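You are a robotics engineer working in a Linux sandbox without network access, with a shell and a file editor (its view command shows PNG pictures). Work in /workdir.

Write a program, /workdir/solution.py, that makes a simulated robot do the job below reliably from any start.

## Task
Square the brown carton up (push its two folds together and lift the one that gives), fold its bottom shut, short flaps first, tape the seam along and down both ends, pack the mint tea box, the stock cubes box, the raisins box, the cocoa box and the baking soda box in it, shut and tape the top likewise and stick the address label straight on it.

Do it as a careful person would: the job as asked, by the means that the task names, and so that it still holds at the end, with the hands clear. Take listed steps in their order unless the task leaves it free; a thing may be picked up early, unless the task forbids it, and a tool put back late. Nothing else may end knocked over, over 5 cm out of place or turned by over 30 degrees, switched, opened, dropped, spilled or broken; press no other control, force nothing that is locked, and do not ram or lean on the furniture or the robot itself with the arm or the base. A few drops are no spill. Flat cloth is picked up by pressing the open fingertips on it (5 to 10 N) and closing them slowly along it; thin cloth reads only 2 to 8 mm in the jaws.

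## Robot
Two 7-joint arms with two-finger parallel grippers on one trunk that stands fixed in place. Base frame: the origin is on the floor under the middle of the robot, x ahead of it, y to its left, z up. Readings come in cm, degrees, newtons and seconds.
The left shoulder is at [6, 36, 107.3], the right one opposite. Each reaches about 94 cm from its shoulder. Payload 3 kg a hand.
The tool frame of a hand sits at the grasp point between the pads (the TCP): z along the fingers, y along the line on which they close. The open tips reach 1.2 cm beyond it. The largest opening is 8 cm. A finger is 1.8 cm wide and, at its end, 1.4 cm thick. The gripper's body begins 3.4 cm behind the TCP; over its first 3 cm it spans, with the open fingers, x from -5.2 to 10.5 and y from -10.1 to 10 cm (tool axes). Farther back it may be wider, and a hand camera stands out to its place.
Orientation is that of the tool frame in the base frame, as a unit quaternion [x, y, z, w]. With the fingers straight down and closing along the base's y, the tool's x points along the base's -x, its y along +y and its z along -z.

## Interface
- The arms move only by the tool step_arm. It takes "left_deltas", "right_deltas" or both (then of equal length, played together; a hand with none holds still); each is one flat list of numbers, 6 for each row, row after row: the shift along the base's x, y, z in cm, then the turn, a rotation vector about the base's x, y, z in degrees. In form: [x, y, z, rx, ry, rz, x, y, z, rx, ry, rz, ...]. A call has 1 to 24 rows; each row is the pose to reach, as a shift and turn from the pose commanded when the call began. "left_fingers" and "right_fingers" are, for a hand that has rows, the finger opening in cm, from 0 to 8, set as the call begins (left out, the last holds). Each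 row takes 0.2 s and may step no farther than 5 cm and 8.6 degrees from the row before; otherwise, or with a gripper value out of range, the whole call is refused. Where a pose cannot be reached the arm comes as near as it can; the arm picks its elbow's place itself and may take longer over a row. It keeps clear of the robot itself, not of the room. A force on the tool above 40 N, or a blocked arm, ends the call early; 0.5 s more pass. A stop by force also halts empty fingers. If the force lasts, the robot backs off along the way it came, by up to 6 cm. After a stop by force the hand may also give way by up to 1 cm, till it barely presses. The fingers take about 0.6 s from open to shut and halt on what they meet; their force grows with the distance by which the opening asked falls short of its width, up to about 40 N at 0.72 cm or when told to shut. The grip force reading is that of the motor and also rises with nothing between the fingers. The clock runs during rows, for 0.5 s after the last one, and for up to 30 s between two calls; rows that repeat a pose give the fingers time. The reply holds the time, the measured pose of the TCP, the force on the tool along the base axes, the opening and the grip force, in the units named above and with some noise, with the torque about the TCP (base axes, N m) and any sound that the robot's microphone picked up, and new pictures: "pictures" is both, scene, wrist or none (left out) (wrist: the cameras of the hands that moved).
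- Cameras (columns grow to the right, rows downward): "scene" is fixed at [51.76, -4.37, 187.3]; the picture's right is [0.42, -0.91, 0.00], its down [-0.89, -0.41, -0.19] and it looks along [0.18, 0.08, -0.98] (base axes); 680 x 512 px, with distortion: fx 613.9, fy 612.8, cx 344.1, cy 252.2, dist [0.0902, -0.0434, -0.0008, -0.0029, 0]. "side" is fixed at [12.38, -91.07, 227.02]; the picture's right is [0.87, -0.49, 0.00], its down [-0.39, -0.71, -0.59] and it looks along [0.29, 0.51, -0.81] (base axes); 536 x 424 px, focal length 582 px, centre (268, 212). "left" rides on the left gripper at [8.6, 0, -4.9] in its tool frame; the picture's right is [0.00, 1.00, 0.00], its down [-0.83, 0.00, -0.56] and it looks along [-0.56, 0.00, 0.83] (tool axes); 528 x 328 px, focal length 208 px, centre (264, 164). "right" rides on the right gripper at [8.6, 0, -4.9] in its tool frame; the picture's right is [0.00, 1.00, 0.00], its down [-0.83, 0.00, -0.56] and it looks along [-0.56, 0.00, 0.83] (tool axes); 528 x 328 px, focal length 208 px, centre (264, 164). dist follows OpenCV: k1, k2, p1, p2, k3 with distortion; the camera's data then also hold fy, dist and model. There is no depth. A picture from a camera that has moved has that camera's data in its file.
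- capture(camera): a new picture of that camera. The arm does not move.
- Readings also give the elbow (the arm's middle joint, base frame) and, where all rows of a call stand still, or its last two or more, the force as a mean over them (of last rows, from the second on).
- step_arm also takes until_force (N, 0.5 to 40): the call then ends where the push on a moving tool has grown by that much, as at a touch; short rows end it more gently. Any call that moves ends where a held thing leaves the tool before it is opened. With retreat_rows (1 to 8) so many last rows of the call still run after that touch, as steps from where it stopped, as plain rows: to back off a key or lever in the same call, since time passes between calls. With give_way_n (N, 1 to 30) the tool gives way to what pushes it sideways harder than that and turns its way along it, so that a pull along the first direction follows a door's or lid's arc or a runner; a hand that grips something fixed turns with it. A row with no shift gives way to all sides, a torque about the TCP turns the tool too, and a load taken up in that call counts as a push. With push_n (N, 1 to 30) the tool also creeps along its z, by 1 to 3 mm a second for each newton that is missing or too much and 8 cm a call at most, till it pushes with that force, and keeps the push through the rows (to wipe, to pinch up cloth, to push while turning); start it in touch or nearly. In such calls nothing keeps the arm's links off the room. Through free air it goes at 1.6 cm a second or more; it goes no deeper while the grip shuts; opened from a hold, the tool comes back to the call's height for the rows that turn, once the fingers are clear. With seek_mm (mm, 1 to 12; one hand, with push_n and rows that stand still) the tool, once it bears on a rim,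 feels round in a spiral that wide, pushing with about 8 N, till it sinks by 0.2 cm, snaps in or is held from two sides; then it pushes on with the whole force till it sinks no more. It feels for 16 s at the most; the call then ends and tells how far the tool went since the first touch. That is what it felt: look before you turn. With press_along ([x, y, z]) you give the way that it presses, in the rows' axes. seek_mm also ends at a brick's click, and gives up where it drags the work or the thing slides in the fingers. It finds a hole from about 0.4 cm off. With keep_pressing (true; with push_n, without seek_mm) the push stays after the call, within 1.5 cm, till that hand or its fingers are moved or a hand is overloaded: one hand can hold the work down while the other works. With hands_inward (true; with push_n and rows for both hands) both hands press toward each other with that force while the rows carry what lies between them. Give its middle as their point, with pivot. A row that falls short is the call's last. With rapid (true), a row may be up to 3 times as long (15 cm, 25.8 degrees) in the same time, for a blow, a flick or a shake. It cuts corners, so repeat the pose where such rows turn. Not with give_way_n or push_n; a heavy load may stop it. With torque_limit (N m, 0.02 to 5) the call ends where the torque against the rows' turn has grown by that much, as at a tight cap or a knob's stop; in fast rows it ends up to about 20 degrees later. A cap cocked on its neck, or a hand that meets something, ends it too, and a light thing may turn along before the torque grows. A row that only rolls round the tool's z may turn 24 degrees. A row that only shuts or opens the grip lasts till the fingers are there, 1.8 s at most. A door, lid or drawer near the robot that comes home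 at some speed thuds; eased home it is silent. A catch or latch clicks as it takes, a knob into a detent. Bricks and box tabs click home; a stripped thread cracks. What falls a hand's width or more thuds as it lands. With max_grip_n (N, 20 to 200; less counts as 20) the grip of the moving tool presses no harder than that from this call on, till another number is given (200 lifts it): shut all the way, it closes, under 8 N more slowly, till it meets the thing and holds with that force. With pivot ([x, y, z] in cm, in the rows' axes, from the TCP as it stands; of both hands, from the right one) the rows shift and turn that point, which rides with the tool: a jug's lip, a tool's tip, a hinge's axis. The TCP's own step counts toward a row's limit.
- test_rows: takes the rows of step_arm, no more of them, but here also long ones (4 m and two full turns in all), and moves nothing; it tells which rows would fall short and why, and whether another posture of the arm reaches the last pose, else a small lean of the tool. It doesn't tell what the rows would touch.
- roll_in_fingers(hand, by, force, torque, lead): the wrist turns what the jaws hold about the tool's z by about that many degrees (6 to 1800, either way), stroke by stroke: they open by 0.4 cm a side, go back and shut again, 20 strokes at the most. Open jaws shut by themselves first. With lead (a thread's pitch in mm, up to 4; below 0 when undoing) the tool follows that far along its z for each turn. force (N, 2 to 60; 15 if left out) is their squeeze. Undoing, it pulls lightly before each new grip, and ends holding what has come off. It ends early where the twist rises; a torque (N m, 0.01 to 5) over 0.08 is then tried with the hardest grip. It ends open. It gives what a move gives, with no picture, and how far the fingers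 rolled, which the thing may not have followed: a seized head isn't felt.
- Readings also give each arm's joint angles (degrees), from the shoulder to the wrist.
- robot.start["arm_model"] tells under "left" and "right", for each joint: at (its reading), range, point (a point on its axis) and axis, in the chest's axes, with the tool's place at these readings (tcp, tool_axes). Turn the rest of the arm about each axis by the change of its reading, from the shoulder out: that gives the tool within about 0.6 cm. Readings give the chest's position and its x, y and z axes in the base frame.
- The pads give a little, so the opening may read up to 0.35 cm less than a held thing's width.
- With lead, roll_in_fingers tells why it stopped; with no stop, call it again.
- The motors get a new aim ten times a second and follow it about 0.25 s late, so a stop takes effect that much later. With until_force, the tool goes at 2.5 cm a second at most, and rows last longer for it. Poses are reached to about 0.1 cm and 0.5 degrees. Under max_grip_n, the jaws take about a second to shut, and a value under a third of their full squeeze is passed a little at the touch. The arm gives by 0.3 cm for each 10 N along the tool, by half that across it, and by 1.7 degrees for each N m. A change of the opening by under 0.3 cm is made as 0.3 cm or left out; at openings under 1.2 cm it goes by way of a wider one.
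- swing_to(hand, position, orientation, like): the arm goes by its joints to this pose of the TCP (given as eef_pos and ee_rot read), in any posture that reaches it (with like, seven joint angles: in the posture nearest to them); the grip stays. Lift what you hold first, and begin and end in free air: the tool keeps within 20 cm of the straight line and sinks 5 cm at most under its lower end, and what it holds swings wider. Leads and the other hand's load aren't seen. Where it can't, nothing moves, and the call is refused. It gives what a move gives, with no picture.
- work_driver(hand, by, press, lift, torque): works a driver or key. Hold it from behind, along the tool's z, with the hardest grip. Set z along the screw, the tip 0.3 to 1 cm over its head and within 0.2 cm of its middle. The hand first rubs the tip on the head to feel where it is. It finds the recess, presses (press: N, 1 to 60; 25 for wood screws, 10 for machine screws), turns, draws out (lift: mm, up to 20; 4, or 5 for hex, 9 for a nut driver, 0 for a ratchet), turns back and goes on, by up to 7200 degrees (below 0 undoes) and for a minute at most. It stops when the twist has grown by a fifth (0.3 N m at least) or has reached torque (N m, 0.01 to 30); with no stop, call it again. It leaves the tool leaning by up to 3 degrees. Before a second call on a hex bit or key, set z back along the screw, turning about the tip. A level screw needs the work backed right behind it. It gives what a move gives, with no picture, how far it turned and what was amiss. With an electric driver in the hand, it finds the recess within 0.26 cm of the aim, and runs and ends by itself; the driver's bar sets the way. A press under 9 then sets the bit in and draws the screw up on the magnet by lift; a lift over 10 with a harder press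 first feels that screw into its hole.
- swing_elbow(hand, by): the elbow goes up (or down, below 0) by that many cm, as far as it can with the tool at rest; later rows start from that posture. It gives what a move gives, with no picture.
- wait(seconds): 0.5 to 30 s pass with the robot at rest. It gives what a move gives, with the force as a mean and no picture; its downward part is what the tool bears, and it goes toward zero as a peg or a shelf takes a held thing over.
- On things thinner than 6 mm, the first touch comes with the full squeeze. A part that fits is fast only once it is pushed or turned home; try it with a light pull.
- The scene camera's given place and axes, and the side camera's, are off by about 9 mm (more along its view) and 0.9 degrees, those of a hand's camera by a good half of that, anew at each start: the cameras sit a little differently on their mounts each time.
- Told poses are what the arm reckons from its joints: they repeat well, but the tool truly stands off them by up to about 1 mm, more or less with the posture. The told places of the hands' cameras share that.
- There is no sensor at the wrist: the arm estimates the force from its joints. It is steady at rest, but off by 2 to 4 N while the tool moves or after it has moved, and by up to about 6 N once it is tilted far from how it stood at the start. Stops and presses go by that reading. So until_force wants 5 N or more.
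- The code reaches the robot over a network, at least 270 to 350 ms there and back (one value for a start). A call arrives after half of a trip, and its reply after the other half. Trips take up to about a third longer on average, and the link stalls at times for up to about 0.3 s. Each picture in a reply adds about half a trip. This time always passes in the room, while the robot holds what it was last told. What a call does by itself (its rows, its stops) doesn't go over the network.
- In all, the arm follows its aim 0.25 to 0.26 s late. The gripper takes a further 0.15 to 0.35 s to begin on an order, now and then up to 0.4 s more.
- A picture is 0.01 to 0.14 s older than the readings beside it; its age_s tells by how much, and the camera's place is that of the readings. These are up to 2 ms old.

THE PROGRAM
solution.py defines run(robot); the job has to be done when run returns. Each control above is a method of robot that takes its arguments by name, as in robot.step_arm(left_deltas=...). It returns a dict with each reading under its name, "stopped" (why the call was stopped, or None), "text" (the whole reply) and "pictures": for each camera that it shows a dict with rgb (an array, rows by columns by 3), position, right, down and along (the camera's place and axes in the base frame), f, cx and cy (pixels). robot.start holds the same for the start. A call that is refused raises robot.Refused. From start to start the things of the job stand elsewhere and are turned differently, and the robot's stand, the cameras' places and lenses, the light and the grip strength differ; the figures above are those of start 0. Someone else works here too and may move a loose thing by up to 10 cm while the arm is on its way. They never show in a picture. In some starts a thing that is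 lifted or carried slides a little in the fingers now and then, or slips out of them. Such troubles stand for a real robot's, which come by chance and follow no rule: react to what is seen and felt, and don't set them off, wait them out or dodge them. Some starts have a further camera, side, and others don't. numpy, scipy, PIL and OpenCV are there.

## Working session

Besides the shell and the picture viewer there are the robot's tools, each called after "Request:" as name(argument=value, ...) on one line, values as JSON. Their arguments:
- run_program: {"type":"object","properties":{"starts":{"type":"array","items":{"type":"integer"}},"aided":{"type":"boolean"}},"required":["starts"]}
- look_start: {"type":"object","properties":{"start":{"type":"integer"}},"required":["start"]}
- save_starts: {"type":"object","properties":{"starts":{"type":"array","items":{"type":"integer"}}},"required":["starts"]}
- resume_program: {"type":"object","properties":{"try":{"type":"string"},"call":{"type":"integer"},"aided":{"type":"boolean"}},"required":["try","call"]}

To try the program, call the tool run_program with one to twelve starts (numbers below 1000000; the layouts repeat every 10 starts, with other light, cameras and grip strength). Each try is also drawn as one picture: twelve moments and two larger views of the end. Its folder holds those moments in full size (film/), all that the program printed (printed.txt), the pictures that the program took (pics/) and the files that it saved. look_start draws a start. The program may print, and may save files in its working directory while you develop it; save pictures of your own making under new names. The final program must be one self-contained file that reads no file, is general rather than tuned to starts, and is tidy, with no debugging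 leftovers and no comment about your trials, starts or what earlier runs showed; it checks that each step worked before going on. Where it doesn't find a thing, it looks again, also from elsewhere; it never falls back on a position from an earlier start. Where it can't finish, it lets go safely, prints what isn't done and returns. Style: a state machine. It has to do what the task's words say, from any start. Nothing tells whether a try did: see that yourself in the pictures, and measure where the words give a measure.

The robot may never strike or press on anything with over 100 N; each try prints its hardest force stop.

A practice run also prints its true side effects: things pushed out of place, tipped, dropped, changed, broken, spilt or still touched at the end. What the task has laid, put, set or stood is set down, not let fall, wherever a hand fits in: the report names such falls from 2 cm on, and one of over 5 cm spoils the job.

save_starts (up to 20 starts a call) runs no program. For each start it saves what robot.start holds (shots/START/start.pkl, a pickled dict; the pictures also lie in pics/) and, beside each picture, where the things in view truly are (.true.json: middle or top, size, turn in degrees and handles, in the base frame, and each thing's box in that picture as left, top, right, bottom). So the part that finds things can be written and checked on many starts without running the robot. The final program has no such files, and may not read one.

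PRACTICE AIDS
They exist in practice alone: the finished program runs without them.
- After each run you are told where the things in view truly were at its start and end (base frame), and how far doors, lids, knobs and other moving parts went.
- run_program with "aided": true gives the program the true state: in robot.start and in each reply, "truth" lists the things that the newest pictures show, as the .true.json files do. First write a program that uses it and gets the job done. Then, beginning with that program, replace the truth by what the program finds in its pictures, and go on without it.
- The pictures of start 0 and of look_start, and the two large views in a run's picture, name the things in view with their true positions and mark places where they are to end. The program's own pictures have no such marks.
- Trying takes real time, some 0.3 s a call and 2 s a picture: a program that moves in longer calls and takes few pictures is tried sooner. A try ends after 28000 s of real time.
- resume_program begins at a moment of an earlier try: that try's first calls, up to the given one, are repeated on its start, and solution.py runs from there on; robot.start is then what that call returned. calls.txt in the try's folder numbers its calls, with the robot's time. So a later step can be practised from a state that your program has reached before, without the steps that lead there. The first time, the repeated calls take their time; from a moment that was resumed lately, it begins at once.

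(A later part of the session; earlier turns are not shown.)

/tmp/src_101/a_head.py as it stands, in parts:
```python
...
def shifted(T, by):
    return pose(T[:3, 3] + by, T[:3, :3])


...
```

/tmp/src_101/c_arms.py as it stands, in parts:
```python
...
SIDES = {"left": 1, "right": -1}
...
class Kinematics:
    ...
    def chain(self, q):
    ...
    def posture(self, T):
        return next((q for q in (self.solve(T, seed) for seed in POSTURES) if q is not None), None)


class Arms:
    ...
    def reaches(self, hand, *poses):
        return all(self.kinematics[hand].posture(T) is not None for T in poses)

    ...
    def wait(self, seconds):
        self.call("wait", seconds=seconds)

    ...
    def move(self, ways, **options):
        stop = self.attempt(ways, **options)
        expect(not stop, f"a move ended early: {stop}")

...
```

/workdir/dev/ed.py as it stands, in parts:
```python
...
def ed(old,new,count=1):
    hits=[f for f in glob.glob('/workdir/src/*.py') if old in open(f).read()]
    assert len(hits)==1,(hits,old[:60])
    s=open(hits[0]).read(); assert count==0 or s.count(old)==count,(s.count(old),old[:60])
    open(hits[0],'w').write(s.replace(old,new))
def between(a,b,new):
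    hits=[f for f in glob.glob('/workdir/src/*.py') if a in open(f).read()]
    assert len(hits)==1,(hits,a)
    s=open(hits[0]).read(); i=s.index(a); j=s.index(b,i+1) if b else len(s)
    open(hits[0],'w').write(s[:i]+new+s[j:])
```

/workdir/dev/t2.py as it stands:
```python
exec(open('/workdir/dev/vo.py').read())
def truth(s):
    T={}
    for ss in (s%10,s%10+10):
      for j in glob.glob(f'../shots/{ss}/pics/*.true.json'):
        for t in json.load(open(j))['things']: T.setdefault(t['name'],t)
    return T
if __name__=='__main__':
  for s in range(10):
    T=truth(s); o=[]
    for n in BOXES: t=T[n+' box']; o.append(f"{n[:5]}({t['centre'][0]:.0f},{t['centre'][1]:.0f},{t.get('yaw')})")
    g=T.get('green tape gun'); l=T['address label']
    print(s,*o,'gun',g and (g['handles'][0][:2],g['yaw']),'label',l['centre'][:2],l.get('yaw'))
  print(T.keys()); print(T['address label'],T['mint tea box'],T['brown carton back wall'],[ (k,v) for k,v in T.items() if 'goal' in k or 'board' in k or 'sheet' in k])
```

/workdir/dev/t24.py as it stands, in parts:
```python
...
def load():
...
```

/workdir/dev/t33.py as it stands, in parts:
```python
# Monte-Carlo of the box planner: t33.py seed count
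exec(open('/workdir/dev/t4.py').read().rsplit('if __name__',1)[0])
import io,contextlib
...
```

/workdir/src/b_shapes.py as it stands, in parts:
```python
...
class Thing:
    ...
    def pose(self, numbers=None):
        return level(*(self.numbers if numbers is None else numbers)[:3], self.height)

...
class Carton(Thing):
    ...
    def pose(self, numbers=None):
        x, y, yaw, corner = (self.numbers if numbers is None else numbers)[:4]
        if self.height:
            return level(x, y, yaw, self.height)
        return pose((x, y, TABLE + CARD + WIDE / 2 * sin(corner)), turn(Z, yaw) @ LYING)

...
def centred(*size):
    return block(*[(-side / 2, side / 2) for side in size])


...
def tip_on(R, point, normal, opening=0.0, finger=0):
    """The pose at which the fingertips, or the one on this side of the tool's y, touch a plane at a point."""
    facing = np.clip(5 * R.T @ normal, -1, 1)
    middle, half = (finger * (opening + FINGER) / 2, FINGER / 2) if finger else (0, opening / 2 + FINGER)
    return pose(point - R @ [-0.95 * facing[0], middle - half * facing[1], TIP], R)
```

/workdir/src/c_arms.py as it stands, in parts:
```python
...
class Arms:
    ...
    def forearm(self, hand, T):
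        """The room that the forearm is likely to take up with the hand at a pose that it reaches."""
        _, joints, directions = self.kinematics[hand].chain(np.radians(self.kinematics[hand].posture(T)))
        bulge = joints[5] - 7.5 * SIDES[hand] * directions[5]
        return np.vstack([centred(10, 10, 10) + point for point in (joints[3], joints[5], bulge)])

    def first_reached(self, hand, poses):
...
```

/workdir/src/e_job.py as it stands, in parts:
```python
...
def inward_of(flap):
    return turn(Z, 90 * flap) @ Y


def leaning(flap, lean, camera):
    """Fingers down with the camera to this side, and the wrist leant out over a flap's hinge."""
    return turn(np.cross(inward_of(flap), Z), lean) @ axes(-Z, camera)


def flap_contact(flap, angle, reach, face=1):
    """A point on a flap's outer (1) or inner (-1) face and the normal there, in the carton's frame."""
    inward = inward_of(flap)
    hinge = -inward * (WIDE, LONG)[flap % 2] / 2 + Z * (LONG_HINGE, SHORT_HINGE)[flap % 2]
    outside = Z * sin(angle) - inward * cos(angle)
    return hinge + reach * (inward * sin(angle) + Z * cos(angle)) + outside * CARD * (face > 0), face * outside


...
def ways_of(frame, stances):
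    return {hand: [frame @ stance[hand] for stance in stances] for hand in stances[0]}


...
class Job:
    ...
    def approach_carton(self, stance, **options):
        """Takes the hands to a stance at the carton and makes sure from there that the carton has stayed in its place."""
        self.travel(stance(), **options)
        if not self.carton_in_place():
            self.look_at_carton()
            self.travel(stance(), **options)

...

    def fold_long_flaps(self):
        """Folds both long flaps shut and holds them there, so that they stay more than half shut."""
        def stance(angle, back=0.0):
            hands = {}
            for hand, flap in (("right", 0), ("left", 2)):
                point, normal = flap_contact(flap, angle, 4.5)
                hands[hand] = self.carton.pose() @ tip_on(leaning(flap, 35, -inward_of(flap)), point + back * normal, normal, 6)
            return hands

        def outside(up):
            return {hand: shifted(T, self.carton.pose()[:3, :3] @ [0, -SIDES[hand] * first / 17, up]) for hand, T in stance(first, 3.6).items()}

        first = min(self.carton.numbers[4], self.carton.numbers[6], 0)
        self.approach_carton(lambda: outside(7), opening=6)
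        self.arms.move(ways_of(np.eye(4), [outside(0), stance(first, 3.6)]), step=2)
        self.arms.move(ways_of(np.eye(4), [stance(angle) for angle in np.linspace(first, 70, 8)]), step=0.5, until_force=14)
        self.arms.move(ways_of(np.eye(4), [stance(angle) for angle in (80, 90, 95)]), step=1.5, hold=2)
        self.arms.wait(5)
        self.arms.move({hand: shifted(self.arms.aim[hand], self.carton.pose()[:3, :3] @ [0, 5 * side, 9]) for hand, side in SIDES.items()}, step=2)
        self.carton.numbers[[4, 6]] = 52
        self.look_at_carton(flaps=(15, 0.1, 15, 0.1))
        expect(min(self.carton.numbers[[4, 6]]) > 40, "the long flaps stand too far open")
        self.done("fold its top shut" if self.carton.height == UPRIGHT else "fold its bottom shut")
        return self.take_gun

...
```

```bash
cd /workdir; cat > /tmp/e1.py <<'E'
import sys; sys.path.insert(0,'/workdir/dev')
from ed import *
ed('''        """The room that the forearm is likely to take up with the hand at a pose that it reaches."""
        _, joints, directions = self.kinematics[hand].chain(np.radians(self.kinematics[hand].posture(T)))
        bulge = joints[5] - 7.5 * SIDES[hand] * directions[5]
        return np.vstack([centred(10, 10, 10) + point for point in (joints[3], joints[5], bulge)])
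''','''        """The room that the forearm may take up with the hand at a pose that it reaches; a straight wrist leaves it more play."""
        q = self.kinematics[hand].posture(T)
        _, joints, directions = self.kinematics[hand].chain(np.radians(q))
        bulge, play = joints[5] - 7.5 * SIDES[hand] * directions[5], max(22 - abs(q[5]), 0) * 0.6
        return np.vstack([centred(10, 10 + play, 10 + play / 3) + point for point in (joints[3], joints[5], bulge)])
''')
between('    def fold_long_flaps(self):','        self.arms.wait(5)','''    def fold_long_flaps(self):
        """Folds both long flaps shut and holds them there, so that they stay more than half shut."""
        def stance(angle=None, back=0.0):
            hands = {}
            for hand, flap in (("right", 0), ("left", 2)):
                point, normal = flap_contact(flap, first[hand] if angle is None else max(angle, first[hand]), 4.5)
                hands[hand] = self.carton.pose() @ tip_on(leaning(flap, 35, -inward_of(flap)), point + back * normal, normal, 6)
            return hands

        def outside(up):
            return {hand: shifted(T, self.carton.pose()[:3, :3] @ [0, -SIDES[hand] * max(first[hand] / 17, -3), up])
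                    for hand, T in stance(back=3.6).items()}

        first = {"right": min(self.carton.numbers[4], 0), "left": min(self.carton.numbers[6], 0)}
        self.approach_carton(lambda: outside(7), opening=6)
        self.arms.move(ways_of(np.eye(4), [outside(0), stance(back=3.6)]), step=2)
        self.arms.move(ways_of(np.eye(4), [stance(angle) for angle in np.linspace(min(first.values()), 70, 8)]), step=0.5, until_force=22)
        self.arms.move(ways_of(np.eye(4), [stance(angle) for angle in (80, 90, 95)]), step=1.5, hold=2)
''')
E
cat dev/ed.py; python3 /tmp/e1.py; grep -n "def fold_long_flaps" -A26 src/e_job.py; cat dev/t33.py | head -60
```

```text
import glob
def ed(old,new,count=1):
    hits=[f for f in glob.glob('/workdir/src/*.py') if old in open(f).read()]
    assert len(hits)==1,(hits,old[:60])
    s=open(hits[0]).read(); assert count==0 or s.count(old)==count,(s.count(old),old[:60])
    open(hits[0],'w').write(s.replace(old,new))
def between(a,b,new):
    hits=[f for f in glob.glob('/workdir/src/*.py') if a in open(f).read()]
    assert len(hits)==1,(hits,a)
    s=open(hits[0]).read(); i=s.index(a); j=s.index(b,i+1) if b else len(s)
    open(hits[0],'w').write(s[:i]+new+s[j:])
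760:    def fold_long_flaps(self):
761-        """Folds both long flaps shut and holds them there, so that they stay more than half shut."""
762-        def stance(angle=None, back=0.0):
763-            hands = {}
764-            for hand, flap in (("right", 0), ("left", 2)):
765-                point, normal = flap_contact(flap, first[hand] if angle is None else max(angle, first[hand]), 4.5)
766-                hands[hand] = self.carton.pose() @ tip_on(leaning(flap, 35, -inward_of(flap)), point + back * normal, normal, 6)
767-            return hands
768-
769-        def outside(up):
770-            return {hand: shifted(T, self.carton.pose()[:3, :3] @ [0, -SIDES[hand] * max(first[hand] / 17, -3), up])
771-                    for hand, T in stance(back=3.6).items()}
772-
773-        first = {"right": min(self.carton.numbers[4], 0), "left": min(self.carton.numbers[6], 0)}
774-        self.approach_carton(lambda: outside(7), opening=6)
775-        self.arms.move(ways_of(np.eye(4), [outside(0), stance(back=3.6)]), step=2)
776-        self.arms.move(ways_of(np.eye(4), [stance(angle) for angle in np.linspace(min(first.values()), 70, 8)]), step=0.5, until_force=22)
777-        self.arms.move(ways_of(np.eye(4), [stance(angle) for angle in (80, 90, 95)]), step=1.5, hold=2)
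778-        self.arms.wait(5)
779-        self.arms.move({hand: shifted(self.arms.aim[hand], self.carton.pose()[:3, :3] @ [0, 5 * side, 9]) for hand, side in SIDES.items()}, step=2)
780-        self.carton.numbers[[4, 6]] = 52
781-        self.look_at_carton(flaps=(15, 0.1, 15, 0.1))
782-        expect(min(self.carton.numbers[[4, 6]]) > 40, "the long flaps stand too far open")
783-        self.done("fold its top shut" if self.carton.height == UPRIGHT else "fold its bottom shut")
784-        return self.take_gun
785-
786-    def find_gun(self):
# Monte-Carlo of the box planner: t33.py seed count
exec(open('/workdir/dev/t4.py').read().rsplit('if __name__',1)[0])
import io,contextlib
rng=np.random.default_rng(int(sys.argv[1]))
for n in range(int(sys.argv[2])):
    s=n%10; J=job_of(s); t0=time.time(); d=np.r_[rng.normal(0,0.6,2),0]
    for t in J.things(): t.numbers[:3]+=d+rng.normal(0,1,3)*[0.2,0.2,1]
    J.edge+=d[0]; J.left_limit+=d[1]; a=max(J.gun.numbers[1] + 22, -1); J.spot=np.array([max(63-a/2, J.edge + 9.5), a, SEAM])
    what=''
    if n>=10:
        b=J.boxes[rng.integers(5)]
        for _ in range(50):
            a=rng.uniform(0,360); nb=b.numbers+[*(rng.uniform(4,10)*np.array([cos(a),sin(a)])),rng.uniform(-20,20)]
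            if J.edge+4<nb[0]<95 and nb[1]<J.left_limit+1 and clearance(b.solids(nb),J.obstacles(b))>0.8: b.numbers=nb; what=f'{b.name} {nb}'; break
    out=io.StringIO(); res='ok'
    with contextlib.redirect_stdout(out):
      try:
        k=0
        while J.make_room()==J.make_room and k<12: k+=1
        if k==12: raise Trouble('loop')
        J.carton=J.opened_carton(); J.carton.numbers+=rng.normal(0,1,8)*[1,0.7,2,1,4,4,4,4]
        J.look_at_carton=lambda: None; J.last=J.boxes[0]
        no=lambda *a,**k: None
        J.set_down=J.view=J.look_for=J.approach_carton=J.let_go=J.arms.touch=no; J.holds=lambda h: True
        def mv(w,**k):
            T=np.reshape(w['left'],(-1,4,4))[-1]; J.arms.at=lambda h: T
            if not J.arms.reaches('left',T): raise Trouble('UNREACHED')
        J.arms.move=mv
        k=0
        while J.boxes and k<16: k+=1; J.pack()
        if J.boxes: raise Trouble('pack loop')
      except Trouble as e: res=str(e)
    o=out.getvalue(); print(n,res,o.count('pick')-5,o.count('drag'),round(time.time()-t0),what if res!='ok' else '',flush=True)
```

```bash
cd /workdir; python3 - <<'E'
import sys; sys.path.insert(0,'/workdir/dev')
from ed import *
ed('''[0, -SIDES[hand] * max(first[hand] / 17, -3), up])
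                    for hand, T in stance(back=3.6).items()}''','''[0, -SIDES[hand] * first[hand] / 17, up])
                    for hand, T in stance(back=3.6).items()}''')
E
nproc; for k in 1 2 3; do (timeout 280 python3 dev/t33.py $k 30 > /tmp/mc$k.txt 2>&1 &) ; done; sleep 200; grep -vc " ok " /tmp/mc?.txt; wc -l /tmp/mc?.txt; grep -v " ok " /tmp/mc?.txt; awk '{s+=$3; d+=$4} END{print s/NR, d/NR}' /tmp/mc?.txt
```

```text
2
/tmp/mc1.txt:6
/tmp/mc2.txt:6
/tmp/mc3.txt:6
  6 /tmp/mc1.txt
  6 /tmp/mc2.txt
  6 /tmp/mc3.txt
 18 total
/tmp/mc1.txt:Traceback (most recent call last):
/tmp/mc1.txt:  File "/workdir/dev/t33.py", line 6, in <module>
/tmp/mc1.txt:    s=n%10; J=job_of(s); t0=time.time(); d=np.r_[rng.normal(0,0.6,2),0]
/tmp/mc1.txt:              ~~~~~~^^^
/tmp/mc1.txt:  File "<string>", line 9, in job_of
/tmp/mc1.txt:KeyError: 'mint tea box'
/tmp/mc2.txt:Traceback (most recent call last):
/tmp/mc2.txt:  File "/workdir/dev/t33.py", line 6, in <module>
/tmp/mc2.txt:    s=n%10; J=job_of(s); t0=time.time(); d=np.r_[rng.normal(0,0.6,2),0]
/tmp/mc2.txt:              ~~~~~~^^^
/tmp/mc2.txt:  File "<string>", line 9, in job_of
/tmp/mc2.txt:KeyError: 'mint tea box'
/tmp/mc3.txt:Traceback (most recent call last):
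/tmp/mc3.txt:  File "/workdir/dev/t33.py", line 6, in <module>
/tmp/mc3.txt:    s=n%10; J=job_of(s); t0=time.time(); d=np.r_[rng.normal(0,0.6,2),0]
/tmp/mc3.txt:              ~~~~~~^^^
/tmp/mc3.txt:  File "<string>", line 9, in job_of
/tmp/mc3.txt:KeyError: 'mint tea box'
0 2.5
```

```bash
cd /workdir; sed -n 1,30p dev/t4.py; python3 -c "
import json,glob
d=json.load(open(glob.glob('/workdir/shots/0/pics/*scene*.true.json')[0])); print([t['name'] for t in (d if isinstance(d,list) else d['things'])])"
```

```text
exec(open('/workdir/dev/vo.py').read())
exec(open('/workdir/dev/t2.py').read().split("if __name__")[0].split("\n",1)[1])
FLAT=[(70.85,1.9,-13),(71,8,0),(70.45,-9,20),(71,13,0),(65,8.6,-4),(71,3,0),(65.8,4.2,8),(69.9,3.6,12),(71,3,0),(71,-2,0)]
EDGE=[56.25,51.5,56.25,51.5,51.5,51.5,51.5,56.25,51.5,51.5]
S=pickle.load(open('/workdir/shots/0/start.pkl','rb'))
class R: start=S
def job_of(s):
    T=truth(s); J=Job(R); J.carton.numbers[:3]=FLAT[s]; J.edge=EDGE[s]
    for b in J.boxes: t=T[b.name+' box']; b.numbers=np.array([*t['centre'][:2],t['yaw']])
    g=T.get('green tape gun',dict(handles=[[66,-24.5]],yaw=-3)); J.gun.numbers=np.array([*g['handles'][0][:2],g['yaw']])
    l=T['address label']; J.label.numbers=np.array([*l['centre'][:2],l['yaw']+90])
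    J.left_limit=max(b.numbers[1] for b in J.boxes)
    a=max(J.gun.numbers[1] + 22, -1); J.spot=np.array([max(63-a/2, J.edge + 9.5), a, SEAM])
    J.travel=lambda *a,**k: None; J.set_down=lambda *a,**k: print('      ->',J.last.numbers)
    def pick(box,grasp,opening): J.last=box; print('   pick',box.name,box.numbers,'tilt',round(np.degrees(np.arccos(-grasp[2,2]))),opening); return True
    J.pick=pick; J.hover=lambda b,g,o: print("   drag",b.name,round(np.degrees(np.arccos(-g[2,2])))) or True; J.drag=J.arms.touch=J.arms.move=J.arms.shift=lambda *a,**k: None
    return J
if __name__=='__main__':
  for s in range(10):
    J=job_of(s); t0=time.time(); print(s,'spot',J.spot,'flat',J.carton.numbers[:3])
    try:
        J.make_room(); print('   open at',J.opening_place(),round(time.time()-t0,1))
    except Trouble as e: print('   TROUBLE',e)
['mint tea box', 'brown carton inside', 'stock cubes box', 'raisins box', 'cocoa box', 'baking soda box', 'address label', 'brown carton back bottom flap', 'brown carton right bottom flap', 'brown carton back wall', 'brown carton front bottom flap', 'brown carton left bottom flap', 'brown carton back top flap', 'brown carton left wall', 'label feeder', 'green tape gun']
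```

```bash
cd /workdir; sed -n 1,12p dev/t2.py | cut -c1-250; ls shots | tr '\n' ' '; ls shots/0 shots/0/pics
```

```text
exec(open('/workdir/dev/vo.py').read())
def truth(s):
    T={}
    for ss in (s%10,s%10+10):
      for j in glob.glob(f'../shots/{ss}/pics/*.true.json'):
        for t in json.load(open(j))['things']: T.setdefault(t['name'],t)
    return T
if __name__=='__main__':
  for s in range(10):
    T=truth(s); o=[]
    for n in BOXES: t=T[n+' box']; o.append(f"{n[:5]}({t['centre'][0]:.0f},{t['centre'][1]:.0f},{t.get('yaw')})")
    g=T.get('green tape gun'); l=T['address label']
0 1 10 11 12 13 14 15 16 17 18 19 2 3 4 5 6 7 8 9 shots/0:
pics
start.pkl

shots/0/pics:
000_left.json
000_left.png
000_left.true.json
000_right.json
000_right.png
000_right.true.json
000_scene.json
000_scene.png
000_scene.true.json
000_side.json
000_side.png
000_side.true.json
```

```bash
cd /workdir/dev; (timeout 100 python3 t33.py 1 30 > /tmp/mc1.txt 2>&1 &) ; timeout 100 python3 t33.py 2 30 > /tmp/mc2.txt 2>&1; sleep 1; wc -l /tmp/mc[12].txt; grep -v " ok " /tmp/mc[12].txt; cat /tmp/mc1.txt | tr '\n' ';'
```

```text
 19 /tmp/mc1.txt
 23 /tmp/mc2.txt
 42 total
/tmp/mc2.txt:22 the baking soda box cannot be reached 0 0 6 baking soda [94.45 12.72 94.44]
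0 ok 2 1 7 ;1 ok 2 0 4 ;2 ok 1 0 3 ;3 ok 2 0 3 ;4 ok 3 0 3 ;5 ok 0 0 0 ;6 ok 1 0 2 ;7 ok 2 1 5 ;8 ok 3 0 5 ;9 ok 3 1 6 ;10 ok 2 1 10 ;11 ok 2 0 6 ;12 ok 2 1 13 ;13 ok 3 0 10 ;14 ok 3 0 3 ;15 ok 2 0 2 ;16 ok 2 0 3 ;17 ok 2 0 2 ;18 ok 3 0 5 ;
```

```bash
cd /workdir; dev/build.py quiet; rm -rf /tmp/src_102; cp -r src /tmp/src_102
```

```text
(no output)
```

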